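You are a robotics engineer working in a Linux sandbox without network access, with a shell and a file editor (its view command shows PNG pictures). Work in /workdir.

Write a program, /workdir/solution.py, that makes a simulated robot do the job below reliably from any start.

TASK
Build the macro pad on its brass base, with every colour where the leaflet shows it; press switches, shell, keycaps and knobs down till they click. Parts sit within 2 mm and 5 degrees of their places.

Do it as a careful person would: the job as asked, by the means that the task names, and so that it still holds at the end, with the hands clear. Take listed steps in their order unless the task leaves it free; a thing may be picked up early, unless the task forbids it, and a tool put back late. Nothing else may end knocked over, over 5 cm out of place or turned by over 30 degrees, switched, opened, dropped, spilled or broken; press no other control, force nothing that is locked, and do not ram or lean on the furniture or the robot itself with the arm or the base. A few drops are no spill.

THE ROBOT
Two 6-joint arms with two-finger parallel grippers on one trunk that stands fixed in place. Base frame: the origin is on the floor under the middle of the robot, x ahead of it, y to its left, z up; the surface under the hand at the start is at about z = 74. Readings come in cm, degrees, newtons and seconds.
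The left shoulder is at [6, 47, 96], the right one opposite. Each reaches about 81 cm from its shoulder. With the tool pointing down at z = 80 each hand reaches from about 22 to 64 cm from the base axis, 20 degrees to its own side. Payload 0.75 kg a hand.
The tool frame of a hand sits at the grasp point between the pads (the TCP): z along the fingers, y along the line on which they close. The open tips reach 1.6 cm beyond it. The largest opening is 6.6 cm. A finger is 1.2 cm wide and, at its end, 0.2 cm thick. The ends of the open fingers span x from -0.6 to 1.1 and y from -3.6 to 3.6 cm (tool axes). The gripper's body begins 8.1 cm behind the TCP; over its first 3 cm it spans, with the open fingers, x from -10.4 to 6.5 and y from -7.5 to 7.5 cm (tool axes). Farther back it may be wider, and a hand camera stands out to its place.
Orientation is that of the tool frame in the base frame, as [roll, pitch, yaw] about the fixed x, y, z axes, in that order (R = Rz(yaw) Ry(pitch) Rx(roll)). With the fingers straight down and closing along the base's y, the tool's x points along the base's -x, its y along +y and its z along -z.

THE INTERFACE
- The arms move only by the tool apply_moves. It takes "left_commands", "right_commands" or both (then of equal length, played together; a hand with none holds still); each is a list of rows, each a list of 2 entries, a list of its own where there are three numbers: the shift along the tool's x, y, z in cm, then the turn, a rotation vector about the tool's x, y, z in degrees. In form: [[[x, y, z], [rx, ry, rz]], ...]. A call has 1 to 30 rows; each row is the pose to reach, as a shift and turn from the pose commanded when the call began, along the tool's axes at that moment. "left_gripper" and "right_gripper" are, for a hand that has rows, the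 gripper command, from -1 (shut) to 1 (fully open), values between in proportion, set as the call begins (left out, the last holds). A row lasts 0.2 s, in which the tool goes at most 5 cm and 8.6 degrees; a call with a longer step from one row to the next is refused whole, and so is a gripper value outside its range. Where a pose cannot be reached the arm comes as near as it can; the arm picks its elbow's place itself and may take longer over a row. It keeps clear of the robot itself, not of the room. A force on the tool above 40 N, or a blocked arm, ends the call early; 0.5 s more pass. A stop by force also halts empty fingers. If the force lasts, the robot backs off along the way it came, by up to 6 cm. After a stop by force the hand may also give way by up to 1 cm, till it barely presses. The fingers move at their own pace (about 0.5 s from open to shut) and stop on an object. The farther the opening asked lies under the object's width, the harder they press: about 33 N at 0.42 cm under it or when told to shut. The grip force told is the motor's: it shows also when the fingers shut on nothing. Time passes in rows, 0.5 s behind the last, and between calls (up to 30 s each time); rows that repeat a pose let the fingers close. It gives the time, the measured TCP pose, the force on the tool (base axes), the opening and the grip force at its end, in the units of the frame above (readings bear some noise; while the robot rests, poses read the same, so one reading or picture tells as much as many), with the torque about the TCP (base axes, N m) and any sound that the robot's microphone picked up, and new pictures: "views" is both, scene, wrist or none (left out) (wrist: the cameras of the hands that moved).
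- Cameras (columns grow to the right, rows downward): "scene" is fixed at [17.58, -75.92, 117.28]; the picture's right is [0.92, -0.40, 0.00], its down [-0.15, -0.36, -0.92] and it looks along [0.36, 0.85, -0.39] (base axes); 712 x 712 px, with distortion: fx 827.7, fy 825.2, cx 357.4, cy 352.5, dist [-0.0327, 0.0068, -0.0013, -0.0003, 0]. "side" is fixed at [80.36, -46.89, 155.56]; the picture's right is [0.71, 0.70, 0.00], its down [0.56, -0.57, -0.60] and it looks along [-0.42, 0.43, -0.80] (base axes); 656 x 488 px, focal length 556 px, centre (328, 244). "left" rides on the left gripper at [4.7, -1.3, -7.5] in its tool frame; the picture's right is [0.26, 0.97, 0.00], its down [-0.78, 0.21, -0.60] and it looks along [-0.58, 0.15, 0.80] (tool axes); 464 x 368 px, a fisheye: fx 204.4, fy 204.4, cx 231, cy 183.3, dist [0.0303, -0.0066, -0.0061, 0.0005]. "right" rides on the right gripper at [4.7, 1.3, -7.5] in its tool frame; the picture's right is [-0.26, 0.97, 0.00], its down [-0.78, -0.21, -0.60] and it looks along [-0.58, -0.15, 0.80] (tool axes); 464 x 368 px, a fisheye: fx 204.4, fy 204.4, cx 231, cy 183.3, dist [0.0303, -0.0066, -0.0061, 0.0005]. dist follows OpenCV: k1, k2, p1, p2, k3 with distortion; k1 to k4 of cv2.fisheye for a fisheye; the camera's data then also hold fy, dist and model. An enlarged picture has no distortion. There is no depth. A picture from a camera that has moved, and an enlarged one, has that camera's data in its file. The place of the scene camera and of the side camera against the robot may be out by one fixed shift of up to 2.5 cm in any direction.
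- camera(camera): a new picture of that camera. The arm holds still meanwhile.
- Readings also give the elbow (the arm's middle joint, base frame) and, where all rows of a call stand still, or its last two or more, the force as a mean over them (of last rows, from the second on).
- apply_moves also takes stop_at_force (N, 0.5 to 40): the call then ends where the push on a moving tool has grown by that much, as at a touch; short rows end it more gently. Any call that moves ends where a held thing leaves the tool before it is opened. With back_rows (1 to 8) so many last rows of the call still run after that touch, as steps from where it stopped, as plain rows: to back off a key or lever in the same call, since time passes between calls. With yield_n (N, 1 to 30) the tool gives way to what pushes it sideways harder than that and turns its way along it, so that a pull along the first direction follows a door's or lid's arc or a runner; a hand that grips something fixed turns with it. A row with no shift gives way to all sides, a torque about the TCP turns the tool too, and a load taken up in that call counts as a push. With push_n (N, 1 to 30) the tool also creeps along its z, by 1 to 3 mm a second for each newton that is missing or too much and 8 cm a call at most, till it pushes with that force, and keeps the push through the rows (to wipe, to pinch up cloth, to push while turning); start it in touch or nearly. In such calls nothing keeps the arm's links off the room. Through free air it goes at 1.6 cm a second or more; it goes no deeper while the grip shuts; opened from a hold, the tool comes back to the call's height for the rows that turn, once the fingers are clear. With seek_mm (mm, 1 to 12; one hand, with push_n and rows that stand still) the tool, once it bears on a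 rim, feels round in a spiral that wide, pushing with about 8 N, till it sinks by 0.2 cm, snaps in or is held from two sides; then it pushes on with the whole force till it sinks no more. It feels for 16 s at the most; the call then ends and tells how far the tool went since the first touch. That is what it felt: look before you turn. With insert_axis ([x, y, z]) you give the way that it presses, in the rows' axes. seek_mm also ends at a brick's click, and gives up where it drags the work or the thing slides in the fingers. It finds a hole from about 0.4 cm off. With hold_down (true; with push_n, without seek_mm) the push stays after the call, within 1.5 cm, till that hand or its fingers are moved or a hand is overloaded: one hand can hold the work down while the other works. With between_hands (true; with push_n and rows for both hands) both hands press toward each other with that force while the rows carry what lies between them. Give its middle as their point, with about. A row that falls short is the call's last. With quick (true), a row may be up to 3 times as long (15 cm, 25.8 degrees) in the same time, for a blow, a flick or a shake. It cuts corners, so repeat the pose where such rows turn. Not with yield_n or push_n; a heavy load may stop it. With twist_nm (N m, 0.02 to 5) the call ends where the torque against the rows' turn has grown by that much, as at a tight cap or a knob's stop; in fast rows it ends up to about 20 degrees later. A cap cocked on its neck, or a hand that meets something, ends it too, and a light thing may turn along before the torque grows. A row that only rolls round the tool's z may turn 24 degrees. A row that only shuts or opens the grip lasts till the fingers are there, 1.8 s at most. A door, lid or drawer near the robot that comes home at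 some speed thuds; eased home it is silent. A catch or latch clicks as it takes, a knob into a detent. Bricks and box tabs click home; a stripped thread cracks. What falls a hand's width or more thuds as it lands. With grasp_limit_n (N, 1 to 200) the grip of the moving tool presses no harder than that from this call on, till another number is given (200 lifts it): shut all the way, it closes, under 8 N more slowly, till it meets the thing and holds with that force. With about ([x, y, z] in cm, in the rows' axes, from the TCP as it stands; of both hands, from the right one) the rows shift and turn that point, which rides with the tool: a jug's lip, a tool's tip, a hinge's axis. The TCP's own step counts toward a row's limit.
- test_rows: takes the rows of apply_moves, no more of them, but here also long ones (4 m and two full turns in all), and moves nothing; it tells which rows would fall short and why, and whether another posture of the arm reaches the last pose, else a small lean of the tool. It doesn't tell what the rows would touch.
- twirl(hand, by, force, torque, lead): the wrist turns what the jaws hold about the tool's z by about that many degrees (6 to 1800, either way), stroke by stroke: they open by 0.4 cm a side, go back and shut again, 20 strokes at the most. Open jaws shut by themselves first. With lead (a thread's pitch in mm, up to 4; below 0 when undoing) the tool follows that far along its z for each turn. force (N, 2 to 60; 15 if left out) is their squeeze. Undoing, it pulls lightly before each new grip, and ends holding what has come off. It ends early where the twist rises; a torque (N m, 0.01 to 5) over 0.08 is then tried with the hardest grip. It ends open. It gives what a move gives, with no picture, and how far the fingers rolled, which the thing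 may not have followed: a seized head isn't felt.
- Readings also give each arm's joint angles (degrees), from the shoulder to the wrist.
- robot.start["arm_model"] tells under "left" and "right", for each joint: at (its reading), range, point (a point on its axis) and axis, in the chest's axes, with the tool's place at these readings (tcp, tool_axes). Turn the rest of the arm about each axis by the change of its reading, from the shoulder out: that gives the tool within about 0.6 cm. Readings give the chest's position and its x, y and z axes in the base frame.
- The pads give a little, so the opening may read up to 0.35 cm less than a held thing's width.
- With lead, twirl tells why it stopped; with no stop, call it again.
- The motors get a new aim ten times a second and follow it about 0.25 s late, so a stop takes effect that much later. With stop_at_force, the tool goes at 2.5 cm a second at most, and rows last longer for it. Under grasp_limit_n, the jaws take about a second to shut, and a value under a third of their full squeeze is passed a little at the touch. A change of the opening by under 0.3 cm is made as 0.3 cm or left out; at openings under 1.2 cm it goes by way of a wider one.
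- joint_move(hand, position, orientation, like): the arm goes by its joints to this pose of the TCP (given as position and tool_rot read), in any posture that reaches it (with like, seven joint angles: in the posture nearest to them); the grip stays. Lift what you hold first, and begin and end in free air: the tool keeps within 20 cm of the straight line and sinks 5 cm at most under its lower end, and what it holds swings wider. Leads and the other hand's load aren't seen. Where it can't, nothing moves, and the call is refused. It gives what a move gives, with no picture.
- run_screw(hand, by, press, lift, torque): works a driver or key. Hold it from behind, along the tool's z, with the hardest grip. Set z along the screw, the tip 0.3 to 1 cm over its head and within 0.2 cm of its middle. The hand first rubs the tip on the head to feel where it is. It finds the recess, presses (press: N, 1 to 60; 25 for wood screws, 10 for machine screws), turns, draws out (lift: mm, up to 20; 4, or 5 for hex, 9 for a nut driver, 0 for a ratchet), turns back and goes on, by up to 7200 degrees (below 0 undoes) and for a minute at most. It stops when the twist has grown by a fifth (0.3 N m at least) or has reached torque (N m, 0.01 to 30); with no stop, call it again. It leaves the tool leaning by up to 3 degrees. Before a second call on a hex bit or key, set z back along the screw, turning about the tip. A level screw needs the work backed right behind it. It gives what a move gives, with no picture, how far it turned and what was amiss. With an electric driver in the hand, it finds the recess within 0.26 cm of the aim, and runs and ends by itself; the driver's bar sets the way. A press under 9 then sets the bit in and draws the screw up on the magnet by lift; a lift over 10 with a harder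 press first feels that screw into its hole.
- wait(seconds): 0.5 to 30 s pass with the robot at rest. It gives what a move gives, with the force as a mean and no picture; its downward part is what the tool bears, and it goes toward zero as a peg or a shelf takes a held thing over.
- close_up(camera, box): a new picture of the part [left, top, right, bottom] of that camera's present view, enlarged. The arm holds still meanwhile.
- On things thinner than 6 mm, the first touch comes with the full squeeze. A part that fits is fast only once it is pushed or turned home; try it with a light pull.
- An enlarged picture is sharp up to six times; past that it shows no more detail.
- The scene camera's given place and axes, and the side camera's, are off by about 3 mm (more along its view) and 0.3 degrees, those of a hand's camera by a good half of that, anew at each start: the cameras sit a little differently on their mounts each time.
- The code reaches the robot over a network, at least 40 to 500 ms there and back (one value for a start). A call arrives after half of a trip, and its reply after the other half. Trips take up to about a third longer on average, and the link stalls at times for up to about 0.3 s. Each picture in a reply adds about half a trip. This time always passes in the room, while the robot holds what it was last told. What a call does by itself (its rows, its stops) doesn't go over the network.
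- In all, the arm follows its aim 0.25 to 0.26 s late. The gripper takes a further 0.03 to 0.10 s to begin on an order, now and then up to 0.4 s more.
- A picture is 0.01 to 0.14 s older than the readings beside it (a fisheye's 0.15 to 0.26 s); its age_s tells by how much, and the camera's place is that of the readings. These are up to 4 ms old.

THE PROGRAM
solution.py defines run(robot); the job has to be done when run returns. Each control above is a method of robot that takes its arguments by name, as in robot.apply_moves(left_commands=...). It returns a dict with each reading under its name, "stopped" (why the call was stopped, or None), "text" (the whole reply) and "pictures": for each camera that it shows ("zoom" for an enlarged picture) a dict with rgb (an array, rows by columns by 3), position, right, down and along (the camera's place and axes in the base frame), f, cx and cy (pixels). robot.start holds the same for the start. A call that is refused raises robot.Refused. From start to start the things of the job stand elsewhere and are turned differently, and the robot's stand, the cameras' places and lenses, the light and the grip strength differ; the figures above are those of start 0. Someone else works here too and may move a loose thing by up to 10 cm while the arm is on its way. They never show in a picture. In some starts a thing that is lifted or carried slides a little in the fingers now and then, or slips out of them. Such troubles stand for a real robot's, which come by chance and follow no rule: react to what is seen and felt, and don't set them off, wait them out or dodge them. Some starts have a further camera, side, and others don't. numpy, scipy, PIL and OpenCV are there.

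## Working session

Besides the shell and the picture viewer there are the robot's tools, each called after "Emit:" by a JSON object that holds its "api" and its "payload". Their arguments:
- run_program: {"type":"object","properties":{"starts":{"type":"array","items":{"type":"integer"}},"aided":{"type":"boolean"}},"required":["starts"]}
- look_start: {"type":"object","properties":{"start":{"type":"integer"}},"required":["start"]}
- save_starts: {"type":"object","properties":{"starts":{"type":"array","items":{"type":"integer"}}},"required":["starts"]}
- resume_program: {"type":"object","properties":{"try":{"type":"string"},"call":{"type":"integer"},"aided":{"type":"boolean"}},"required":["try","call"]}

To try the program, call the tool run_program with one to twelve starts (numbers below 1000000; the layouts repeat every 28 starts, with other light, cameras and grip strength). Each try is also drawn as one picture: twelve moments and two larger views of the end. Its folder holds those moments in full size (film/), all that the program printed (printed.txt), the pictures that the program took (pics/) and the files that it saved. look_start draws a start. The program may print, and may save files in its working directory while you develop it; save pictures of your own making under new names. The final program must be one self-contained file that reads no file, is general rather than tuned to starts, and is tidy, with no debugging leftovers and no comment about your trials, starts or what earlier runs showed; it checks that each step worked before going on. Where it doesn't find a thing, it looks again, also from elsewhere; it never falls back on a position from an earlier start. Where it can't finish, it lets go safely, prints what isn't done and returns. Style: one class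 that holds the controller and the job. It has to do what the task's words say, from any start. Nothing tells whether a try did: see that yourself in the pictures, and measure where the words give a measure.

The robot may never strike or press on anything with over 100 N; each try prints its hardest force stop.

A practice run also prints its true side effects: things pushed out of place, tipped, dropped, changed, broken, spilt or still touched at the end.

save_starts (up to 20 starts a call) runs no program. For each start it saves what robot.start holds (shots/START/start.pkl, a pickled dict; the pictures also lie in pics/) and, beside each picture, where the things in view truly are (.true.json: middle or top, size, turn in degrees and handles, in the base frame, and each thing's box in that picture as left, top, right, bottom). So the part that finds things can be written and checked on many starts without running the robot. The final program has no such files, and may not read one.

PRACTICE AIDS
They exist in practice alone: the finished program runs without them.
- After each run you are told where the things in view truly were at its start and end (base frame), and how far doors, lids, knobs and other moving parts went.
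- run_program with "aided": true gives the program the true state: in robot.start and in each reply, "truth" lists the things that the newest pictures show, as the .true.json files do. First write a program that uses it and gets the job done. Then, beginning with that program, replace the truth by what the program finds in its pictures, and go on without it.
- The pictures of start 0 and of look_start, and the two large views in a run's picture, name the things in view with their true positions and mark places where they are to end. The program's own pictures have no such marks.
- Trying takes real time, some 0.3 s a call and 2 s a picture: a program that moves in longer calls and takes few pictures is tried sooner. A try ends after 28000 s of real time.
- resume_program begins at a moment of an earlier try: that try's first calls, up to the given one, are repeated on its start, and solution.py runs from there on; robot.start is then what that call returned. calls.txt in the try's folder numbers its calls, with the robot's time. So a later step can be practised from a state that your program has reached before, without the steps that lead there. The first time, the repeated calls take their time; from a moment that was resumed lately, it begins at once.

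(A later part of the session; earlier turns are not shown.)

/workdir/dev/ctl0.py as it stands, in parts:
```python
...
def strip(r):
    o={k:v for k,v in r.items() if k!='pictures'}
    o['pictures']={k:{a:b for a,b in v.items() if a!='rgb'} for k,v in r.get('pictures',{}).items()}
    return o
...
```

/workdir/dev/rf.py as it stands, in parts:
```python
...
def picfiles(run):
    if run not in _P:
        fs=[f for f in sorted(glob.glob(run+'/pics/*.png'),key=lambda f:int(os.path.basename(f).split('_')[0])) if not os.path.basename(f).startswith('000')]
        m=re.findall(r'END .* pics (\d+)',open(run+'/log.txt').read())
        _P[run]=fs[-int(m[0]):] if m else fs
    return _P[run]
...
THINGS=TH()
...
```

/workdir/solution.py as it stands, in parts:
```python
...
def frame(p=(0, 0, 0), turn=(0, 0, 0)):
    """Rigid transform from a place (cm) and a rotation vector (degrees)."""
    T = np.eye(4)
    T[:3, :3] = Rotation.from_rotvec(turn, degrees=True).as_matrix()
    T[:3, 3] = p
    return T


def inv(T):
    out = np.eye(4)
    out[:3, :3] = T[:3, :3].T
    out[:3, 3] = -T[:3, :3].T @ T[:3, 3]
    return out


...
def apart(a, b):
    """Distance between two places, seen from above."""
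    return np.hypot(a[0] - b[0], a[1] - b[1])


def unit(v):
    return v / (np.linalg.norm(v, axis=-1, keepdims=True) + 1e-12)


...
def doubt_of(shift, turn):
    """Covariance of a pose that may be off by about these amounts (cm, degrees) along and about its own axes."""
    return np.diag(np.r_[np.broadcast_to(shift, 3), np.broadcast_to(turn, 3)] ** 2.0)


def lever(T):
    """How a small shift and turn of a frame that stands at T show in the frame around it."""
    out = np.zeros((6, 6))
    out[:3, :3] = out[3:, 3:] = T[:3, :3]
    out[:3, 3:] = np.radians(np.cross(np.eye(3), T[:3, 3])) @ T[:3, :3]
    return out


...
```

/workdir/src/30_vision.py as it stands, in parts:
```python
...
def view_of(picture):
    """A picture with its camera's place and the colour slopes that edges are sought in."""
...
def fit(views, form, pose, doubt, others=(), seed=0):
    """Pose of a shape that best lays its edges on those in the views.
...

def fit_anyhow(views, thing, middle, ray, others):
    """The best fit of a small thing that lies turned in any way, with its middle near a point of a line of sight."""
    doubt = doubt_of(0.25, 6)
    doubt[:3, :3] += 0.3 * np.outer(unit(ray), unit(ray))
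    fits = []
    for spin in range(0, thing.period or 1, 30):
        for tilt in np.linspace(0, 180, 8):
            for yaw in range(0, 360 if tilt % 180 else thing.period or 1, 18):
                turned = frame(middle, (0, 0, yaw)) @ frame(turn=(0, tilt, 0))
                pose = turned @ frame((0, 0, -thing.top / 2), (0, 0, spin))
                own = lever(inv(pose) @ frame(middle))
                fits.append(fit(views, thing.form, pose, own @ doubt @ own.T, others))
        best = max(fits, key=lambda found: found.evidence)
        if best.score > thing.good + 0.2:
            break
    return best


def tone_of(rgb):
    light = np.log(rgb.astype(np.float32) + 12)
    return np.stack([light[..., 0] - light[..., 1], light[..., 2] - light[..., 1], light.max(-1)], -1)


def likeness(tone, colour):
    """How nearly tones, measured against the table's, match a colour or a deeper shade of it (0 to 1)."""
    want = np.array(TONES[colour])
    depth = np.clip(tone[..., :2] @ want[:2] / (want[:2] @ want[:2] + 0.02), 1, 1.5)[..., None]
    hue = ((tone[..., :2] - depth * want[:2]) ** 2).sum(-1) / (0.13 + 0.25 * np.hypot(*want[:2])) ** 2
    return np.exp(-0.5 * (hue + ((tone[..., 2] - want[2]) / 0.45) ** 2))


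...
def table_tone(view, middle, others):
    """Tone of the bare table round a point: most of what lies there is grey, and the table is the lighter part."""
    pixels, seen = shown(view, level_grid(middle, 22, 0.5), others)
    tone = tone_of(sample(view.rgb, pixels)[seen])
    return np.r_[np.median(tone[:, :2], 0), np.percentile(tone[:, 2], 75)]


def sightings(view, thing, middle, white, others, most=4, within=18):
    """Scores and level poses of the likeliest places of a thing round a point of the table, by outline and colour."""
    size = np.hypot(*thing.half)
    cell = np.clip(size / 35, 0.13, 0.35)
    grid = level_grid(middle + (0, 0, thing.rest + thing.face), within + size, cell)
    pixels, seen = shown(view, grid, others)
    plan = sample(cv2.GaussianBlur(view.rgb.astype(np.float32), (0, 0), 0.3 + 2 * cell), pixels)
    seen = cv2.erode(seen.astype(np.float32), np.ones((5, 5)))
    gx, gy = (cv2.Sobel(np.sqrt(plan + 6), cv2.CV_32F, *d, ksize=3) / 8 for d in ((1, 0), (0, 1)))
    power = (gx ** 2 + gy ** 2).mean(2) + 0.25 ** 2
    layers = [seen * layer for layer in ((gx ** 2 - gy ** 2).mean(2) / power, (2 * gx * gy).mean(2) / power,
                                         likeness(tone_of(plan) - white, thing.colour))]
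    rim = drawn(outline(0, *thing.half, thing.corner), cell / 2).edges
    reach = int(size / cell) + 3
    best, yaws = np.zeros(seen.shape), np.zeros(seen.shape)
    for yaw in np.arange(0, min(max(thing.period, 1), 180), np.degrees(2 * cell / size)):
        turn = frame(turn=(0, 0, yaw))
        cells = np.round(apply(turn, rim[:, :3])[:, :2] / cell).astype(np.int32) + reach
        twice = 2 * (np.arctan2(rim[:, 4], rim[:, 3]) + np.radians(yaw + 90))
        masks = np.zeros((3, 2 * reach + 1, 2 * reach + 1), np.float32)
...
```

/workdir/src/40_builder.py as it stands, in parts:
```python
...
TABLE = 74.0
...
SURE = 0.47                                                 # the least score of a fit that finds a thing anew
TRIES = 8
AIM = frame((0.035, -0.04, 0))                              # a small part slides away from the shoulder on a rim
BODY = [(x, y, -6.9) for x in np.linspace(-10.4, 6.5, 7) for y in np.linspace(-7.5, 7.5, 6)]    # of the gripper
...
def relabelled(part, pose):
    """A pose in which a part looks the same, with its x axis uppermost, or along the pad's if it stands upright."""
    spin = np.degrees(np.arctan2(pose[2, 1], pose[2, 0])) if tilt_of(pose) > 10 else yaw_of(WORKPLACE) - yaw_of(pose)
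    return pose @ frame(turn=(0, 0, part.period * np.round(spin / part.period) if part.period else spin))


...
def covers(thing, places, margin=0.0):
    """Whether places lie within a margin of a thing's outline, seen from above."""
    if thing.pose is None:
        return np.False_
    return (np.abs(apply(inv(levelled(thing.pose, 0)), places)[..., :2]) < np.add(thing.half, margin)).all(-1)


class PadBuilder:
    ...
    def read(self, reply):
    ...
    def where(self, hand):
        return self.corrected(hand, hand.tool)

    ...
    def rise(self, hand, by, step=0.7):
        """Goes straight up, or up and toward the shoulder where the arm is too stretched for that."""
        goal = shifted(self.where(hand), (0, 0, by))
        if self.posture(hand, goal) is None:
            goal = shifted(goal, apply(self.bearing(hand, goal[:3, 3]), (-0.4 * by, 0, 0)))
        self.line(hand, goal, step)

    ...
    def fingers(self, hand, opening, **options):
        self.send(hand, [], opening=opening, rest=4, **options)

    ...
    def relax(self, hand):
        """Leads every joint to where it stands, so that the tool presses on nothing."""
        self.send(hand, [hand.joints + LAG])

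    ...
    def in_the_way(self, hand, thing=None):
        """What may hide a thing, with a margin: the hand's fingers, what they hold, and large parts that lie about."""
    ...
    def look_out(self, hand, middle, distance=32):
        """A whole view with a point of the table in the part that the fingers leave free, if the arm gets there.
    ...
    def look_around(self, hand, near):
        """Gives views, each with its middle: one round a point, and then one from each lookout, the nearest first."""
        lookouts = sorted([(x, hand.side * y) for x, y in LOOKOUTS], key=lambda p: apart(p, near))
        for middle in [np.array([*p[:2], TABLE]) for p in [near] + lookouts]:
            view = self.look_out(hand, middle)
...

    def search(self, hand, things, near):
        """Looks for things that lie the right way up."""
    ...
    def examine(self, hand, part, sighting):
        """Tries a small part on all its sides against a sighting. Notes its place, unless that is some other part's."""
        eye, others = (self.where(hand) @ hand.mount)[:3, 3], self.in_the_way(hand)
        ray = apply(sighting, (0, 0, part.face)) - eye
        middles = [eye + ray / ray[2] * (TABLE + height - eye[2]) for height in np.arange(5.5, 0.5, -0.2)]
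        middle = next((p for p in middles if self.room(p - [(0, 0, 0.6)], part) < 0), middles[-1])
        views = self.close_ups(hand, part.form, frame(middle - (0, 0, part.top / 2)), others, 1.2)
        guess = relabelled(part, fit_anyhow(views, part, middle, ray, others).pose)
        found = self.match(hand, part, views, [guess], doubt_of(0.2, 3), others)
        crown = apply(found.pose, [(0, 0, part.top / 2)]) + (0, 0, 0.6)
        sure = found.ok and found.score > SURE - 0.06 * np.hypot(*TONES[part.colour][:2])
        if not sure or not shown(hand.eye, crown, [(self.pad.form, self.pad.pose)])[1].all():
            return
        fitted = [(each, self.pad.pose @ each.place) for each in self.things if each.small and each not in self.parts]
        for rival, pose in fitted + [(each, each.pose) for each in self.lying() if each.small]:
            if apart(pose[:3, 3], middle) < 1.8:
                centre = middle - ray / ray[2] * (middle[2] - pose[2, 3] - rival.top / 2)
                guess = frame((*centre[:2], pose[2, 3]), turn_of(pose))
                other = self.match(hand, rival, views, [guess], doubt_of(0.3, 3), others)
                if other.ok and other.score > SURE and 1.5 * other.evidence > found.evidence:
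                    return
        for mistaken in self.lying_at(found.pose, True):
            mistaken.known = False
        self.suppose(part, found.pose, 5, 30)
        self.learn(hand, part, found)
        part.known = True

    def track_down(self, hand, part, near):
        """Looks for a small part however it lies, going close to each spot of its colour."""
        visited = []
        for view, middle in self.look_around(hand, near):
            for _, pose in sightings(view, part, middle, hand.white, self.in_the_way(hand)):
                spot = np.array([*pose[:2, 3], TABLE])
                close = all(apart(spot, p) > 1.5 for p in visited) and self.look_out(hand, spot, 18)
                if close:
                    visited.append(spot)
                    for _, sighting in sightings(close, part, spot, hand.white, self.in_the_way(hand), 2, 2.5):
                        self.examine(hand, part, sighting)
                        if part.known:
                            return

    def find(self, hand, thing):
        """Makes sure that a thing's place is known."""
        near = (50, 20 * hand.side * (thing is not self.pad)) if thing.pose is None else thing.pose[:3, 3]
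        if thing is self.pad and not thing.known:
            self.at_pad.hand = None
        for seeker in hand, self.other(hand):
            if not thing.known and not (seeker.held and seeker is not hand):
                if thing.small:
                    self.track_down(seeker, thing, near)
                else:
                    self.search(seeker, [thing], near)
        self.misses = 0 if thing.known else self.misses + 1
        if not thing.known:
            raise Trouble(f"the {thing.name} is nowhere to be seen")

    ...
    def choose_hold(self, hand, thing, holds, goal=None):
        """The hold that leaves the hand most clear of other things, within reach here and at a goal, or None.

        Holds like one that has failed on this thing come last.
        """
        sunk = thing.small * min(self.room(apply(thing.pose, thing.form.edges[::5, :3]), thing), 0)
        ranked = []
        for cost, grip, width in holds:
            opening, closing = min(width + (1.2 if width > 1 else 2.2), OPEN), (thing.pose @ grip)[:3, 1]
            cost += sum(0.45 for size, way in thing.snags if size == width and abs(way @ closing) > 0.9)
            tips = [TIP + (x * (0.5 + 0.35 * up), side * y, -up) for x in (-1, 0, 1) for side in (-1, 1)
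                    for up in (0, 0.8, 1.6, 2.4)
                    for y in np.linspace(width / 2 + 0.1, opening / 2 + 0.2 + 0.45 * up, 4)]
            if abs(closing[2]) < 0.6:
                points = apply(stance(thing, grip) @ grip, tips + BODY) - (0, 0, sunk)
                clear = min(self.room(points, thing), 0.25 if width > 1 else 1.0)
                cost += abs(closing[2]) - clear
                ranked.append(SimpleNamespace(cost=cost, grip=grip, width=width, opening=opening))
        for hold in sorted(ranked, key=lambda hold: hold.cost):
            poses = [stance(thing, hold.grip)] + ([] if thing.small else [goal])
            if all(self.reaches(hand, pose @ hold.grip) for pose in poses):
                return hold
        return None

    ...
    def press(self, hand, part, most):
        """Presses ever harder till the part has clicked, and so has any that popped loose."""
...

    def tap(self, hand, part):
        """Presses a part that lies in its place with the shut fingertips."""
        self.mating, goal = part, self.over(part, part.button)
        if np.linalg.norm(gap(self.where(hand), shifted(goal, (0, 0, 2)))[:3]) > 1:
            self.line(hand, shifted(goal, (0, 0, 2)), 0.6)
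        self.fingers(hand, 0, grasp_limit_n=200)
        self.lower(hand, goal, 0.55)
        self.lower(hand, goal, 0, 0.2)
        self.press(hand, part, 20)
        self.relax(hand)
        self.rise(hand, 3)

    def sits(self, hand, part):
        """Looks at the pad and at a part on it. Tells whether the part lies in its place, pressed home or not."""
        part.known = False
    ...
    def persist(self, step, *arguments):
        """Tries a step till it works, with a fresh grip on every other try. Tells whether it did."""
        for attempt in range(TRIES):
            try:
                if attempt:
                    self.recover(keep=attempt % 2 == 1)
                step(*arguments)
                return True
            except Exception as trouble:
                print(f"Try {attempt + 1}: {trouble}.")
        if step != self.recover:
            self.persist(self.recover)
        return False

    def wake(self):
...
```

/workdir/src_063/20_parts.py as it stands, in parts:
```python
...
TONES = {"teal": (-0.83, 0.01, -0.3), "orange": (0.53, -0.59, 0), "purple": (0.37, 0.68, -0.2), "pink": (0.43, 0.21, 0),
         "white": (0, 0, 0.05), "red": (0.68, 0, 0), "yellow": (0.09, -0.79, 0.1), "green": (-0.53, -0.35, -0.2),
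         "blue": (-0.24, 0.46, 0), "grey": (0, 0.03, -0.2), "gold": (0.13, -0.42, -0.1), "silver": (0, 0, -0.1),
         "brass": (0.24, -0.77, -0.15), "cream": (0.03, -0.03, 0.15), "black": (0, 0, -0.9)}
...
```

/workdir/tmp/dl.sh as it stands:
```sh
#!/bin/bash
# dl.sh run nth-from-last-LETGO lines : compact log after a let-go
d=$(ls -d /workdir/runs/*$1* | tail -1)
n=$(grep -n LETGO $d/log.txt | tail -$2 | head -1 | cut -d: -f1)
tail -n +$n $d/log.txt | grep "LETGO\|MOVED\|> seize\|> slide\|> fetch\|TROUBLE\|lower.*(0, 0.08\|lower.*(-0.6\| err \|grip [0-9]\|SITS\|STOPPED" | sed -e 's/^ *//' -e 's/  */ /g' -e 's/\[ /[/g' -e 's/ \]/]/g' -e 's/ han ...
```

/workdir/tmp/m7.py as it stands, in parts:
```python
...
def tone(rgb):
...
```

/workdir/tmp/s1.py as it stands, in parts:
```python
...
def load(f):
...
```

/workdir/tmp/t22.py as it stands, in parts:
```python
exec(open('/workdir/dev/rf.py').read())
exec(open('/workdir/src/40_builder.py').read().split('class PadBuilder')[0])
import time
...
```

```bash
cd /workdir && tmp/dl.sh 064_start319 1 40; echo; tmp/dl.sh 064_start315 1 50
```

```text
[549] LETGO pink switch [-0.16 0.52 1.6 0. 0. 0.]
err [0.16 -0.04 0.87 180.97] tilt 33.4/33
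SITS False [-0.01 0.2 -0.26 -21.] 33
[572] > seize right pink switch hold [0. 0. 0.38 0. 0. 180.] cost 0.42
err [-0.04 0.04 0.78 180.89] tilt 33.2/33
[583] lower 3 (0, 0.08) [-0.01 -0.03 0.07 -0.63 0.55 0.12] [-0.6 -0.3 1.2] 2.76
grip 1.5 [-2.8 -2.5 5.6]
MOVED 585 silver plate [28.6, -2.7, 76.0] -90.0 -> [28.5, -2.8, 79.4] -93.0 tilt 11 [78.7, 80.0]
MOVED 585 teal switch [28.6, 3.7, 76.4] -90.0 -> [28.9, 3.6, 79.7] -93.0 tilt 11 [78.6, 80.7]
MOVED 585 orange switch [28.6, 1.8, 76.4] -90.0 -> [28.8, 1.7, 79.7] -93.0 tilt 11 [78.7, 80.7]
MOVED 585 purple switch [28.6, -0.1, 76.4] -90.0 -> [28.7, -0.2, 79.7] -93.0 tilt 11 [78.7, 80.7]
MOVED 587 teal switch [28.9, 3.6, 79.7] -93.0 -> [26.2, 2.8, 78.2] -67.0 tilt 27 [76.9, 79.5]
MOVED 587 orange switch [28.8, 1.7, 79.7] -93.0 -> [26.9, 1.1, 78.7] -67.0 tilt 27 [77.4, 80.0]
MOVED 587 purple switch [28.7, -0.2, 79.7] -93.0 -> [27.6, -0.6, 79.2] -67.0 tilt 27 [77.9, 80.5]
MOVED 589 silver plate [28.5, -3.0, 79.5] -67.0 -> [29.9, -2.8, 76.2] -56.0 tilt 2 [75.6, 76.8]
MOVED 589 teal switch [26.2, 2.8, 78.2] -67.0 -> [26.3, 2.4, 76.7] -56.0 tilt 2 [75.8, 77.7]
MOVED 589 orange switch [26.9, 1.1, 78.7] -67.0 -> [27.4, 0.9, 76.7] -56.0 tilt 2 [75.7, 77.6]
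MOVED 589 purple switch [27.6, -0.6, 79.2] -67.0 -> [28.4, -0.7, 76.6] -56.0 tilt 2 [75.7, 77.6]
[590] !! insert: the brass base isn't where it was 
err [1.5 -0.45 0.01 34.38] tilt 0.0/0
MOVED 631 pink switch [29.6, -2.3, 76.6] -58.0 -> [30.0, -2.1, 76.7] -55.0 tilt 8 [75.6, 77.7]
err [-0.03 -0.3 0.1 -0.3] tilt 1.1/3
SITS True [0.29 1.3 0.04 35.] 3
[651] !! assemble: the pink switch hasn't clicked 
err [-0.02 -0.31 0.1 -0.38] tilt 0.8/3
SITS True [0.29 1.3 0.04 35.] 3
[674] !! assemble: the pink switch hasn't clicked 
err [-0.02 -0.31 0.09 -0.38] tilt 0.7/3
SITS True [0.29 1.3 0.04 35.] 3
[694] !! assemble: the pink switch hasn't clicked 
err [-0.12 -0.21 0.09 -0.63] tilt 0.6/3
SITS True [0.39 1.4 0.04 35.] 3
[717] !! assemble: the pink switch hasn't clicked 
err [0.02 -0.21 0.07 -0.69] tilt 0.5/3
SITS True [0.39 1.5 0.04 35.] 3
[740] !! assemble: the pink switch hasn't clicked 
err [0.01 -0.25 0.08 -0.87] tilt 0.4/3
SITS True [0.39 1.5 0.04 35.] 3
[759] !! assemble: the pink switch hasn't clicked 
err [-0.08 -0.24 0.08 -0.73] tilt 0.4/3

[309] LETGO orange switch [1.84 0.49 2. 0. 0. 0.]
[320] > fetch right orange switch
[320] > seize right orange switch hold [-0.25 0. 0.59 0. 55.02 0.] cost 0.38
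err [0.97 -0.28 0.95 178.86] tilt 60.4/60
[332] lower 5 (0, 0.08) [-0. -0.02 -0.09 -0.4 0.33 -0.02] [-0.5 -0.8 0.1] 2.79
grip 1.43 [1.8 2.2 1.4]
MOVED 350 orange switch [29.2, -16.0, 75.3] -15.0 -> [28.9, -16.2, 74.8] -15.0 tilt 32 [73.6, 76.0]
[362] > seize right orange switch hold [0. 0. 0.38 0. 0. 0.] cost -0.22
err [1.6 0.73 1.28 90.21] tilt 37.2/32
[375] lower 4 (0, 0.08) [-0.05 -0.03 -0.04 0.85 -1.31 0.08] [0.1 -0.9 6.2] 2.79
grip 1.43 [-0.9 -0.8 1.1]
err [0.23 -0.66 0.01 -1.27] tilt 0.0/0
[411] !! insert: the orange switch doesn't slide into its place 
err [0.39 -0.67 0.01 -1.64] tilt 0.0/0
[444] !! insert: the orange switch doesn't slide into its place 
[468] > seize right orange switch hold [0. 0. 0.38 0. 0. 0.] cost -0.24
err [-0.35 0.9 1.05 90.82] tilt 29.5/32
[480] lower 4 (0, 0.08) [-0.04 0.1 0.43 0.12 0.64 0.24] [-5.4 -4. 10.7] 2.75
[480] !! seize: the fingers don't get round the orange switch 
[483] > seize right orange switch hold [0. 0. 0.38 0. 0. 0.] cost 0.33
err [-0.36 0.99 1.75 90.29] tilt 35.1/32
[492] lower 3 (0, 0.08) [0.05 -0.04 0.08 0.21 -0.62 -0.24] [-2.6 -2.8 0.4] 2.79
grip 1.43 [-0.9 -0.3 0.9]
err [0.3 -0.29 0.01 -0.76] tilt 0.0/0
[546] !! insert: the orange switch doesn't slide into its place 
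[571] > seize right orange switch hold [0. 0. 0.38 0. 0. 0.] cost -0.20
err [0.17 -0.29 0.16 -272.72] tilt 2.4/0
[581] lower 3 (0, 0.08) [0. -0.05 0.06 -0.39 0.44 0.05] [-1.8 -1.5 1.] 2.79
grip 1.43 [-1.4 -0.6 1.2]
err [0.3 -0.2 0.34 -270.38] tilt 0.7/0
SITS True [-0.01 0.02 -0.16 -90.] 0
MOVED 628 silver plate [28.6, -2.9, 75.9] -91.0 -> [28.3, -3.0, 79.0] -89.0 tilt 27 [77.7, 80.3]
MOVED 628 teal switch [28.6, 3.5, 76.3] -91.0 -> [28.4, 3.4, 79.4] -89.0 tilt 27 [78.3, 80.6]
MOVED 628 orange switch [28.6, 1.6, 76.3] 177.0 -> [28.4, 1.5, 79.4] 179.0 tilt 27 [78.2, 80.6]
[628] > seize right purple switch hold [0. 0. 0.38 0. 0. 0.] cost -0.24
MOVED 629 silver plate [28.3, -3.0, 79.0] -89.0 -> [28.3, -3.1, 80.1] -89.0 tilt 27 [78.8, 81.4]
MOVED 629 teal switch [28.4, 3.4, 79.4] -89.0 -> [28.4, 3.3, 80.5] -89.0 tilt 27 [79.3, 81.7]
MOVED 629 orange switch [28.4, 1.5, 79.4] 179.0 -> [28.4, 1.4, 80.5] 179.0 tilt 27 [79.3, 81.7]
MOVED 630 silver plate [28.3, -3.1, 80.1] -89.0 -> [28.7, -3.1, 77.5] -82.0 tilt 51 [75.7, 79.3]
MOVED 630 teal switch [28.4, 3.3, 80.5] -89.0 -> [28.0, 3.2, 77.7] -82.0 tilt 51 [76.6, 78.9]
MOVED 630 orange switch [28.4, 1.4, 80.5] 179.0 -> [28.3, 1.4, 77.7] -174.0 tilt 51 [76.5, 78.9]
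err [-0.14 0.19 0.36 -1.55] tilt 0.7/0
[640] lower 4 (0, 0.08) [0.02 0.06 -0.06 0. 0.05 -0.18] [2. 1.4 1.] 2.79
grip 1.43 [-1.4 0.3 4.6]
[647] !! insert: the brass base isn't where it was 
[812] !! ready_pad: the brass base is nowhere to be seen 
[994] !! ready_pad: the brass base is nowhere to be seen 
[1160] !! ready_pad: the brass base is nowhere to be seen 
[1325] !! ready_pad: the brass base is nowhere to be seen 
[1490] !! ready_pad: the brass base is nowhere to be seen 
```

```bash
cd /workdir && awk '/^ *\[58[0-9]\]/{p=1} /\[640\]/{p=0} p' runs/064_start315/log.txt | grep -v " v[0-9]* " | sed -e 's/  */ /g' -e 's/\[ /[/g' | cut -c1-170 | head -50
```

```text
 [581] lower 3 (0, 0.08) [0. -0.05 0.06 -0.39 0.44 0.05] [-1.8 -1.5 1. ] 2.79
 grip 1.43 [-1.4 -0.6 1.2]
 [584] > insert right orange switch
 err [0.23 -0.21 0.01 -0.46] tilt 0.0/0 hand [-0.19 0.77 -0.1 -4.51 -2.52 -2.69]
 [591] lower 3 (1.7000000000000002, 0.12) [-0.02 -0.06 1.65 0.3 -0.13 0.11] [-0.7 -1.6 1.3] 1.43
 err [0.25 -0.22 0.01 -0.5 ] tilt 0.0/0 hand [-0.2 0.77 -0.18 -4.91 -2.49 -2.7 ]
 [598] lower 4 (0.9, 0.04) [0.03 0.04 0.89 -0.61 0.09 -0.04] [-0.5 -2.6 0.7] 1.43
 [603] lower 5 (0.15, 0.2, 0.5, 0.16) [0.01 -0.02 0.5 -0.7 0.49 -0.06] [-3.4 -5.5 2.9] 1.43
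 [603] > stir right
 err [0.28 -0.17 0.01 -0.65] tilt 0.0/0 hand [-0.21 0.77 -0.2 -5.15 -2.38 -2.71]
 [609] lower 2 (0.15, 0.2, 0.5, 0.16) [0.04 -0.04 0.41 0.24 -0.07 0.13] [-2.5 -3.6 4.8] 1.43
 [610] > let_go right
 err [0.3 -0.16 0.01 -0.35] tilt 0.0/0 hand [-0.21 0.77 -0.23 -5.26 -2.33 -2.72]
 err [0.3 -0.2 0.34 -270.38] tilt 0.7/0 hand [-0.21 0.74 -0.23 -5.25 -2.33 -2.73]
 SITS True [-0.01 0.02 -0.16 -90. ] 0
 [616] > tap right orange switch
 [621] lower 4 (0.55,) [0.01 0.06 0.42 -2.02 1.21 -0.09] [-0.4 0.3 -0.9] 0.0
 [624] lower 3 (0, 0.2) [-0.16 0.05 -0.09 -1.53 1. 0.16] [-2.2 -3.5 0.4] 0.0
 [625] bear 8 dz -0.18 [-1.3 1.4 13.8] 0.0
 SOUND 626 heard: snap
 [626] bear 14 dz -0.10 [1.2 1.6 23.8] 0.0
 MOVED 628 silver pad plate [28.6, -2.9, 75.9] -91.0 -> [28.3, -3.0, 79.0] -89.0 tilt 27 [77.7, 80.3]
 MOVED 628 teal pad switch [28.6, 3.5, 76.3] -91.0 -> [28.4, 3.4, 79.4] -89.0 tilt 27 [78.3, 80.6]
 MOVED 628 orange pad switch [28.6, 1.6, 76.3] 177.0 -> [28.4, 1.5, 79.4] 179.0 tilt 27 [78.2, 80.6]
== assemble purple switch: call 628 t 1019
[628] > assemble purple switch
 [628] > lies_ready right purple switch
 [628] > ready_pad right
 [628] > seize right purple switch hold [0. 0. 0.38 0. 0. 0. ] cost -0.24
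 MOVED 629 silver pad plate [28.3, -3.0, 79.0] -89.0 -> [28.3, -3.1, 80.1] -89.0 tilt 27 [78.8, 81.4]
 MOVED 629 teal pad switch [28.4, 3.4, 79.4] -89.0 -> [28.4, 3.3, 80.5] -89.0 tilt 27 [79.3, 81.7]
 MOVED 629 orange pad switch [28.4, 1.5, 79.4] 179.0 -> [28.4, 1.4, 80.5] 179.0 tilt 27 [79.3, 81.7]
 MOVED 630 silver pad plate [28.3, -3.1, 80.1] -89.0 -> [28.7, -3.1, 77.5] -82.0 tilt 51 [75.7, 79.3]
 MOVED 630 teal pad switch [28.4, 3.3, 80.5] -89.0 -> [28.0, 3.2, 77.7] -82.0 tilt 51 [76.6, 78.9]
 MOVED 630 orange pad switch [28.4, 1.4, 80.5] 179.0 -> [28.3, 1.4, 77.7] -174.0 tilt 51 [76.5, 78.9]
 err [-0.13 0.2 0.36 -1.47] tilt 0.7/0 hand [-0.27 0.77 -0.23 -4.8 -2.27 -2.41]
 [635] lower 3 (np.float64(1.7400000000000002), 0.2) [-0.06 0.05 1.73 0.01 0.05 -0.02] [-1.1 0.3 0.8] 2.79
 err [-0.14 0.19 0.36 -1.55] tilt 0.7/0 hand [-0.25 0.78 -0.22 -4.67 -2.2 -2.32]
```

```bash
cd /workdir && tmp/dl.sh 064_start314 1 40 | grep -v "^err"; echo; tmp/dl.sh 064_start316 1 14
```

```text
[1171] LETGO grey keycap [0.56 -2.43 2.58 0. 0. 0.]
[1407] > fetch right grey keycap
[1413] > seize right grey keycap hold [-0.29 0. 0.65 0. 81.37 180.] cost 0.22
[1420] !! seize: the grey keycap isn't where it was 
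[1586] > fetch right grey keycap
[1586] > seize right grey keycap hold [-0.29 0. 0.5 -0. 58.03 0.] cost -0.01
[1604] lower 6 (0, 0.08) [-0.01 -0. -0.37 -1.25 0.53 -0.14] [-0.6 -0.6 0.3] 3.07
[1610] lower 5 (0, 0.08) [0.07 0.07 0.03 -1.44 0.74 -0.13] [0.3 1.3 0.7] 3.07
[1611] !! seize: the grip on the grey keycap missed 
[1667] > fetch right grey keycap
[1668] > seize right grey keycap hold [-0.27 0. 0.72 -138.5 0. 180.] cost 0.58
[1673] !! seize: the grey keycap isn't where it was 
[1722] > fetch right grey keycap
[1724] > seize right grey keycap hold [-0.27 0. 0.71 -137.71 0. 180.] cost 0.59
[1729] !! seize: the grey keycap isn't where it was 
[1735] > fetch right grey keycap
[1735] > seize right grey keycap hold [-0.3 0. 0.57 0. 71.26 0.] cost 0.36
[1749] lower 4 (0, 0.08) [0.04 0. 0.03 -0.94 0.42 0.17] [0.9 0.6 2.2] 3.07
[1750] !! seize: the grip on the grey keycap missed 
[2106] !! lies_ready: the grey keycap is nowhere to be seen 
[2350] > fetch right grey keycap
[2350] > seize right grey keycap hold [-0.29 0. 0.53 -0. 64.31 0.] cost 0.79
[2360] !! seize: the grey keycap isn't where it was 
[2391] > fetch right grey keycap
[2392] > seize right grey keycap hold [-0.3 0. 0.53 -0. 64.82 0.] cost 0.93
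[2404] !! seize: the grey keycap isn't where it was 
[2410] > seize left black case tray hold [0. -12.6 0.75 0. 0. 180.] cost -0.75
[2421] lower 4 (0, 0.08) [-0. -0.05 0.04 0.03 0.13 0.05] [-0.1 -0.6 0.4] 2.47
grip 0.26 [0.3 -0.8 1.4]
[2497] > seize right black key tray hold [0. -8.6 0.75 0. 0. 0.] cost -0.75
[2509] lower 4 (0, 0.08) [0.18 0.12 0.42 -0.14 0.15 0.17] [-5.1 -1.6 14.9] 2.45
[2509] !! seize: the fingers don't get round the black key tray 

[999] LETGO grey keycap [0.05 -0.32 2.95 0. 0. 0.]
[1161] > fetch right grey keycap
[1161] > seize right grey keycap hold [-0.29 0. 0.5 -0. 72.58 0.] cost -0.08
[1167] !! seize: the grey keycap isn't where it was 
[1221] > fetch right grey keycap
[1221] > seize right grey keycap hold [-0.29 0. 0.51 0. 60.63 0.] cost -0.06
[1226] !! seize: the grey keycap isn't where it was 
[1278] > fetch right grey keycap
[1278] > seize right grey keycap hold [-0.29 0. 0.65 0. 71.5 0.] cost -0.02
[1284] !! seize: the grey keycap isn't where it was 
[1570] !! lies_ready: the grey keycap is nowhere to be seen 
[1636] > fetch right grey keycap
[1636] > seize right grey keycap hold [-0. -0. 0.69 0. 173.13 -90.] cost 0.55
[1643] !! seize: the grey keycap isn't where it was 
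```

```bash
cd /workdir && n=$(grep -n LETGO runs/064_start314/log.txt | tail -1 | cut -d: -f1); tail -n +$n runs/064_start314/log.txt | grep "MOVED\|examine grey\|look_out\|> seize\|TROUBLE" | head -44 | sed -e 's/  */ /g' -e 's/\[ /[/g' -e 's/ d \[[^]]*\]//' | cut -c1-130; python3 - <<'EOF'
import glob,re
for lg in sorted(glob.glob('/workdir/runs/0[3-6]*/log.txt')):
    L=open(lg).read().split('\n'); ctx=''
    for l in L:
        if ' > ' in l: ctx=l.strip()
        m=re.search(r'MOVED (\d+) silver pad plate \[([^\]]*)\].*-> \[([^\]]*)\]',l)
        if m and 'tap' in ctx: print(lg[14:27],ctx,l[:120])
EOF
```

```text
 [1177] > look_out right [26.17 -4.17 74. ]
 [1180] > look_out right [28.51 -3. 74. ]
 [1183] v276 examine grey keycap [28.35 -4.14 77.99 -2.42 178.3 90.82] 0.58 e97 0.2s 
 [1184] v278 examine grey keycap [27.64 -3.93 76.61 -83.92 -72.05 -118.36] 0.40 e34 0.1s NO
 [1184] > look_out right [20.32 10.13 74. ]
 [1188] > look_out right [20.58 -11.84 74. ]
 [1192] > look_out right [20.58 -10.41 74. ]
 [1196] > look_out right [30. -10. 74.]
 [1199] > look_out right [44.69 -25.21 74. ]
 [1202] v279 examine grey keycap [44.49 -25.83 75.81 -67.05 -26.13 -119.61] 0.32 e11 0.1s NO
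 [1202] > look_out right [20.64 -14.29 74. ]
 [1206] > look_out right [20.51 -4.67 74. ]
 [1210] > look_out right [30. 6. 74.]
 [1212] > look_out right [20.77 0.67 74. ]
 [1216] > look_out right [24.02 -1.67 74. ]
 [1220] v280 examine grey keycap [25.04 1.34 75.05 -129.84 -17.89 -166.73] 0.24 e-1 0.1s NO
 [1221] v281 examine grey keycap [23.11 -4.33 75.57 -116.31 -36.25 -150.31] 0.48 e42 0.1s NO
 [1221] > look_out right [26.62 -1.41 74. ]
 [1225] v282 examine grey keycap [28.17 -3.92 77.49 -158.83 8.25 -5.12] 0.52 e83 0.1s 
 [1226] v284 examine grey keycap [25.83 -1.43 77. -51.21 77.22 -89.47] 0.42 e41 0.2s NO
 [1226] > look_out right [43. -10. 74.]
 [1228] > look_out right [39.23 -24.43 74. ]
 [1231] v285 examine grey keycap [40.22 -21.83 75.13 -102.75 -72.99 -132.76] 0.38 e22 0.1s NO
 [1232] v286 examine grey keycap [40.16 -26.94 75.33 -94.6 -72.78 -126.85] 0.29 e4 0.1s NO
 [1232] > look_out right [59.25 -26.9 74. ]
 [1235] v287 examine grey keycap [58.62 -23.88 73.65 22.78 73.48 112.81] 0.35 e10 0.1s NO
 [1236] v288 examine grey keycap [58.58 -30.05 74.16 -25.8 72.8 -109.64] 0.34 e9 0.1s NO
 [1236] > look_out right [43. 6. 74.]
 [1238] > look_out right [43.26 17.96 74. ]
 [1241] v289 examine grey keycap [44.62 18.07 75.32 35.62 155.99 -104.81] 0.42 e32 0.1s NO
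 [1242] v290 examine grey keycap [43.1 18.24 75.1 49.42 149.39 -110.81] 0.43 e33 0.2s NO
 [1242] > look_out right [45.99 17.96 74. ]
 [1245] v291 examine grey keycap [45.4 18.4 75.01 28.92 158.87 -101.96] 0.42 e34 0.2s NO
 [1246] v292 examine grey keycap [48.14 18.1 75.35 76.24 129.94 -123.99] 0.43 e32 0.1s NO
 [1246] > look_out right [48.98 17.96 74. ]
 [1246] > look_out right [61.33 18.09 74. ]
 [1246] > look_out right [30. -25. 74.]
 [1250] > look_out right [20.64 -26.3 74. ]
 [1254] > look_out right [20.51 -7.84 74. ]
 [1258] > look_out right [47.94 -41.12 74. ]
 [1261] v293 examine grey keycap [50.93 -40.46 74.97 79.3 68.54 -161.24] 0.41 e32 0.1s NO
 [1262] v294 examine grey keycap [50.95 -43.4 74.34 -101.62 37.17 -179.27] 0.04 e-19 0.1s NO
 [1262] > look_out right [43. -25. 74.]
 [1264] > look_out right [59.51 -31.89 74. ]
033_start150/ [274] > tap right teal switch    MOVED 283 silver pad plate [28.6, -1.8, 76.4] -92.0 -> [28.5, -1.8, 75.9] -93.0 tilt 0 [75.7, 76.2]
064_start315/ [616] > tap right orange switch    MOVED 628 silver pad plate [28.6, -2.9, 75.9] -91.0 -> [28.3, -3.0, 79.0] -89.0 tilt 27 [77.7, 80.3]
```

```bash
cd /workdir && cat tmp/pv.py | head -20; grep -n "^11[78][0-9] \|^12[01][0-9] " runs/064_start314/calls.txt | grep -i "camera" | head -14; python3 - <<'EOF'
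import pickle
for n in (276,281):
    d=pickle.load(open(f'/workdir/runs/064_start314/f{n}.pkl','rb')); print(n,[v['index'] for v in d['views']],d['true'])
EOF
```

```text
exec(open('/workdir/dev/rf.py').read())
# pv.py cols width run pic..   raw pictures by index
run=sorted(glob.glob(f'/workdir/runs/*{sys.argv[3]}*'))[-1]; F=picfiles(run)
cv2.imwrite('/workdir/tmp/a.png',mont([cv2.imread(F[int(n)-1]) for n in sys.argv[4:]],int(sys.argv[1]),int(sys.argv[2]),sys.argv[4:]))
1180:1180 2309.6 s camera
1182:1182 2313.9 s camera
1201:1201 2379.7 s camera
1212:1212 2415.0 s camera
1219:1219 2421.7 s camera
276 [299] {'name': 'grey pad keycap', 'centre': [23.8, -3.9, 74.6], 'size': [1.8, 1.8, 1.2], 'yaw': -90.0, 'tilt': 180, 'foot_top_z': [74.0, 75.1]}
281 [307] {'name': 'grey pad keycap', 'centre': [23.8, -3.9, 74.6], 'size': [1.8, 1.8, 1.2], 'yaw': -90.0, 'tilt': 180, 'foot_top_z': [74.0, 75.1]}
```

```bash
cd /workdir && python3 tmp/pv.py 3 440 064_start314 297 298 299 305 306 308
```

```text
(no output)
```

View /workdir/tmp/a.png

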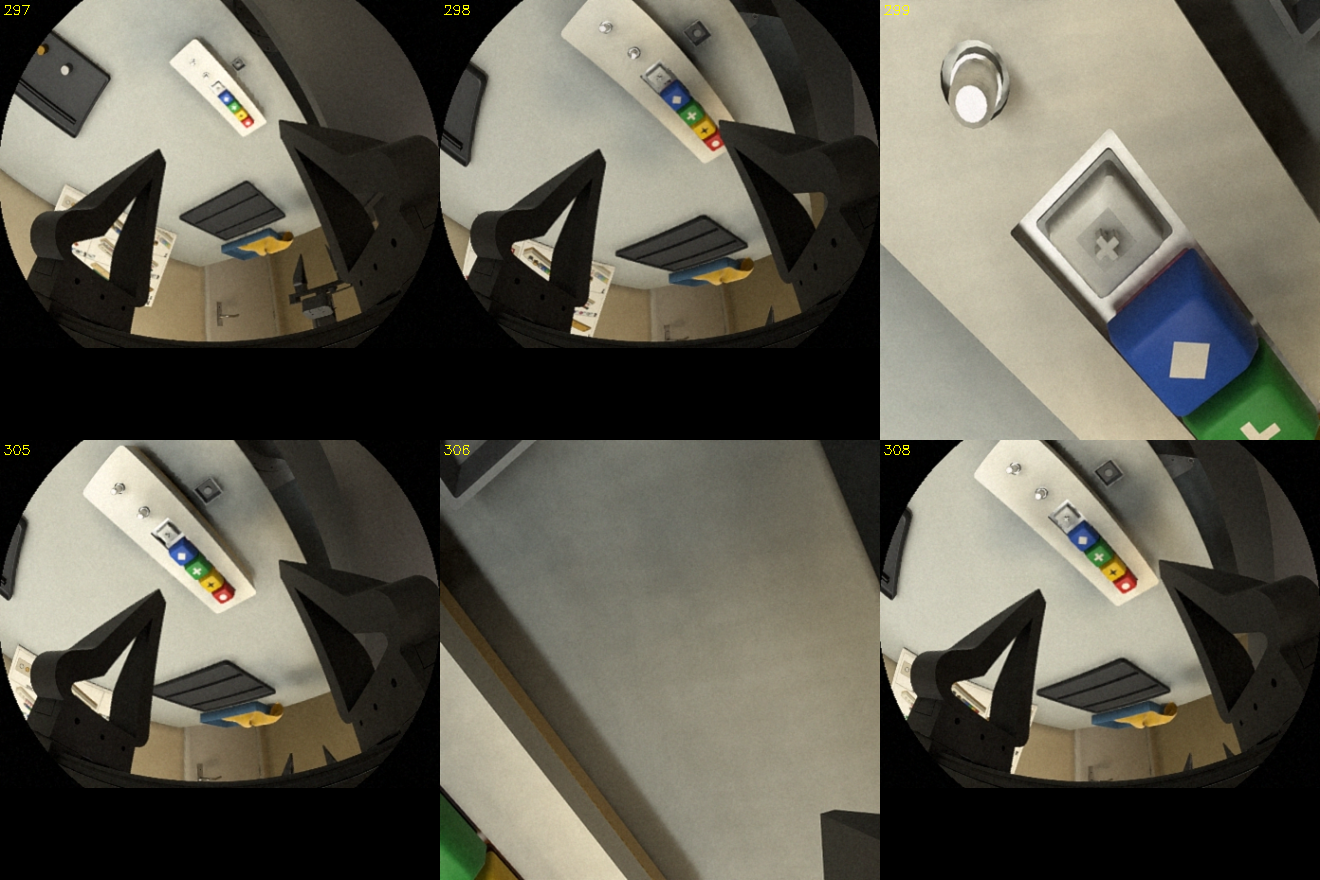

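```bash
cd /workdir && cat > tmp/t24.py <<'EOF'
exec(open('/workdir/dev/rf.py').read())
import json
def load(run,i):
    f=picfiles(run)[i-1]; j=json.load(open(f[:-4]+'.json')); j['rgb']=cv2.imread(f)[...,::-1]
    return view_of(j)
def mk(sig):
    def lk(tone, colour):
        want = np.array(TONES[colour])
        depth = np.clip(tone[..., :2] @ want[:2] / (want[:2] @ want[:2] + 0.02), 1, 1.5)[..., None]
        hue = ((tone[..., :2] - depth * want[:2]) ** 2).sum(-1) / (0.13 + 0.25 * np.hypot(*want[:2])) ** 2
        d=tone[..., 2] - want[2]
        return np.exp(-0.5 * (hue + (d / np.where(d<0,sig,0.45)) ** 2))
    return lk
run='/workdir/runs/064_start314'
for i,mid,within in ((297,(26.2,-4.2,74),18),(305,(24,-4,74),2.5)):
    v=load(run,i); mid=np.array(mid,float); w=table_tone(v,mid,[])
    for sig in (.45,.7,1.0):
        likeness=mk(sig)
        print(i,sig,[(round(float(s),2),p[:2,3].round(0).tolist()) for s,p in sightings(v,THINGS['grey keycap'],mid,w,[],6,within)])
EOF
python3 tmp/t24.py
```

```text
297 0.45 [(0.46, [28.0, -2.0]), (0.41, [20.0, 12.0]), (0.38, [21.0, -11.0]), (0.36, [21.0, -9.0]), (0.36, [24.0, -1.0]), (0.35, [21.0, -8.0])]
297 0.7 [(0.45, [28.0, -2.0]), (0.38, [24.0, -3.0]), (0.38, [21.0, -11.0]), (0.37, [20.0, 12.0]), (0.35, [21.0, -9.0]), (0.35, [24.0, -1.0])]
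297 1.0 [(0.45, [28.0, -2.0]), (0.44, [24.0, -3.0]), (0.37, [21.0, -11.0]), (0.34, [24.0, -1.0]), (0.33, [21.0, -9.0]), (0.33, [20.0, 12.0])]
305 0.45 [(0.3, [27.0, -2.0]), (0.28, [24.0, -5.0]), (0.26, [24.0, -7.0]), (0.26, [27.0, -3.0]), (0.25, [22.0, -5.0]), (0.24, [27.0, -6.0])]
305 0.7 [(0.32, [24.0, -5.0]), (0.3, [23.0, -3.0]), (0.29, [24.0, -2.0]), (0.28, [24.0, -7.0]), (0.28, [27.0, -2.0]), (0.24, [27.0, -3.0])]
305 1.0 [(0.39, [23.0, -3.0]), (0.34, [24.0, -5.0]), (0.32, [24.0, -2.0]), (0.28, [24.0, -7.0]), (0.26, [27.0, -2.0]), (0.22, [23.0, -5.0])]
```

```bash
cd /workdir && for r in 314 316; do grep "examine grey" runs/064_start$r/log.txt | grep -v "NO$" | awk '{print $(NF-2)}' | sort -r | head -30 | tr '\n' ' '; echo; done
python3 - <<'EOF'
p='src/30_vision.py'; s=open(p).read()
def rep(a,b):
    global s
    assert s.count(a)==1,(s.count(a),a)
    s=s.replace(a,b)
old=s[s.index('def fit_anyhow'):s.index('def tone_of')]
rep(old,'''def fit_anyhow(views, thing, middle, ray, others, spins):
    """The best fit of a small thing at any tilt and yaw and some spins, with its middle near a point of a ray."""
    doubt = doubt_of(0.25, 6)
    doubt[:3, :3] += 0.3 * np.outer(unit(ray), unit(ray))
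    fits = []
    for tilt in np.linspace(0, 180, 8):
        for yaw in range(0, 360 if tilt % 180 else thing.period or 1, 18):
            for spin in spins:
                turned = frame(middle, (0, 0, yaw)) @ frame(turn=(0, tilt, 0))
                pose = turned @ frame((0, 0, -thing.top / 2), (0, 0, spin))
                own = lever(inv(pose) @ frame(middle))
                fits.append(fit(views, thing.form, pose, own @ doubt @ own.T, others))
    return max(fits, key=lambda found: found.evidence)


''')
rep('''def likeness(tone, colour):
    """How nearly tones, measured against the table's, match a colour or a deeper shade of it (0 to 1)."""''','''def likeness(tone, colour, shaded):
    """How nearly tones, measured against the table's, match a colour (0 to 1). It may be deeper, or lie in shade."""''')
rep('''    return np.exp(-0.5 * (hue + ((tone[..., 2] - want[2]) / 0.45) ** 2))''','''    lighter = tone[..., 2] - want[2]
    return np.exp(-0.5 * (hue + (lighter / np.where(shaded & (lighter < 0), 1.0, 0.45)) ** 2))''')
rep('def sightings(view, thing, middle, white, others, most=4, within=18):','def sightings(view, thing, middle, white, others, shaded=False, most=4, within=18):')
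rep('likeness(tone_of(plan) - white, thing.colour))]','likeness(tone_of(plan) - white, thing.colour, shaded))]')
open(p,'w').write(s)

p='src/40_builder.py'; s=open(p).read()
rep('''        guess = relabelled(part, fit_anyhow(views, part, middle, ray, others).pose)
''','''        spins = (0, 30, 60) if part.kind == "switch" and covers(self.pad, middle) else (0,)
        guess = relabelled(part, fit_anyhow(views, part, middle, ray, others, spins).pose)
''')
rep('''        sure = found.ok and found.score > SURE - 0.06 * np.hypot(*TONES[part.colour][:2])
''','''        sure = found.ok and found.score > max(part.good + 0.1, SURE - 0.06 * np.hypot(*TONES[part.colour][:2]))
''')
old=s[s.index('    def track_down'):s.index('    def find(self')]
rep(old,'''    def track_down(self, hand, part, near):
        """Looks for a small part however it lies, going close to each spot of its colour, in the light or in shade."""
        visited = []
        for view, middle in self.look_around(hand, near):
            others = self.in_the_way(hand)
            spots = [(np.array([*pose[:2, 3], TABLE]), shaded) for shaded in (False, True)
                     for _, pose in sightings(view, part, middle, hand.white, others, shaded, 4 - 2 * shaded)]
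            for spot, shaded in spots:
                close = all(apart(spot, p) > 1.5 for p in visited) and self.look_out(hand, spot, 18)
                if close:
                    visited.append(spot)
                    for _, sighting in sightings(close, part, spot, hand.white, self.in_the_way(hand), shaded, 2, 2.5):
                        self.examine(hand, part, sighting)
                        if part.known:
                            return

''')
rep('if abs(closing[2]) < 0.6:','if abs(closing[2]) < 0.65:')
rep('''        self.press(hand, part, 20)
        self.relax(hand)
        self.rise(hand, 3)
''','''        self.press(hand, part, 20)
        self.relax(hand)
        if part.kind == "switch":
            self.fingers(hand, 1.4)     # the stem may have wedged between the tips
        self.rise(hand, 3)
''')
rep('''                print(f"Try {attempt + 1}: {trouble}.")
        if step != self.recover:''','''                print(f"Try {attempt + 1}: {trouble}.")
            if self.misses >= SEARCHES:
                break
        self.misses = 0
        if step != self.recover:''')
rep('''TRIES = 8
''','''TRIES, SEARCHES = 8, 3
''')
open(p,'w').write(s)
EOF
awk 'length>120' src/*.py; ./build.sh dev/hook.py tmp/full.py && python3 -m pyflakes solution.py 2>/dev/null | head
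```

```text
0.58 0.58 0.58 0.56 0.55 0.55 0.54 0.53 0.52 0.52 0.52 0.52 0.51 0.51 0.51 0.51 0.50 0.50 
0.60 0.59 0.59 0.57 0.56 0.54 0.54 0.54 0.54 0.53 0.53 0.53 0.52 0.51 0.51 0.50 
```

```bash
cd /workdir && ./build.sh src/50_run.py && cp solution.py final_065.py && rm -rf src_065 && cp -r src src_065 && tail -5 solution.py && wc -l solution.py && grep -n "truth\|pickle\|open(" solution.py; df -h /workdir | tail -1
```

```text
        print("Not done: " + ", ".join(undone) + "." if undone else "The macro pad is built.")


def run(robot):
    PadBuilder(robot).run()
1888 solution.py
/dev/vda        252G   52G   30G  65% /
```

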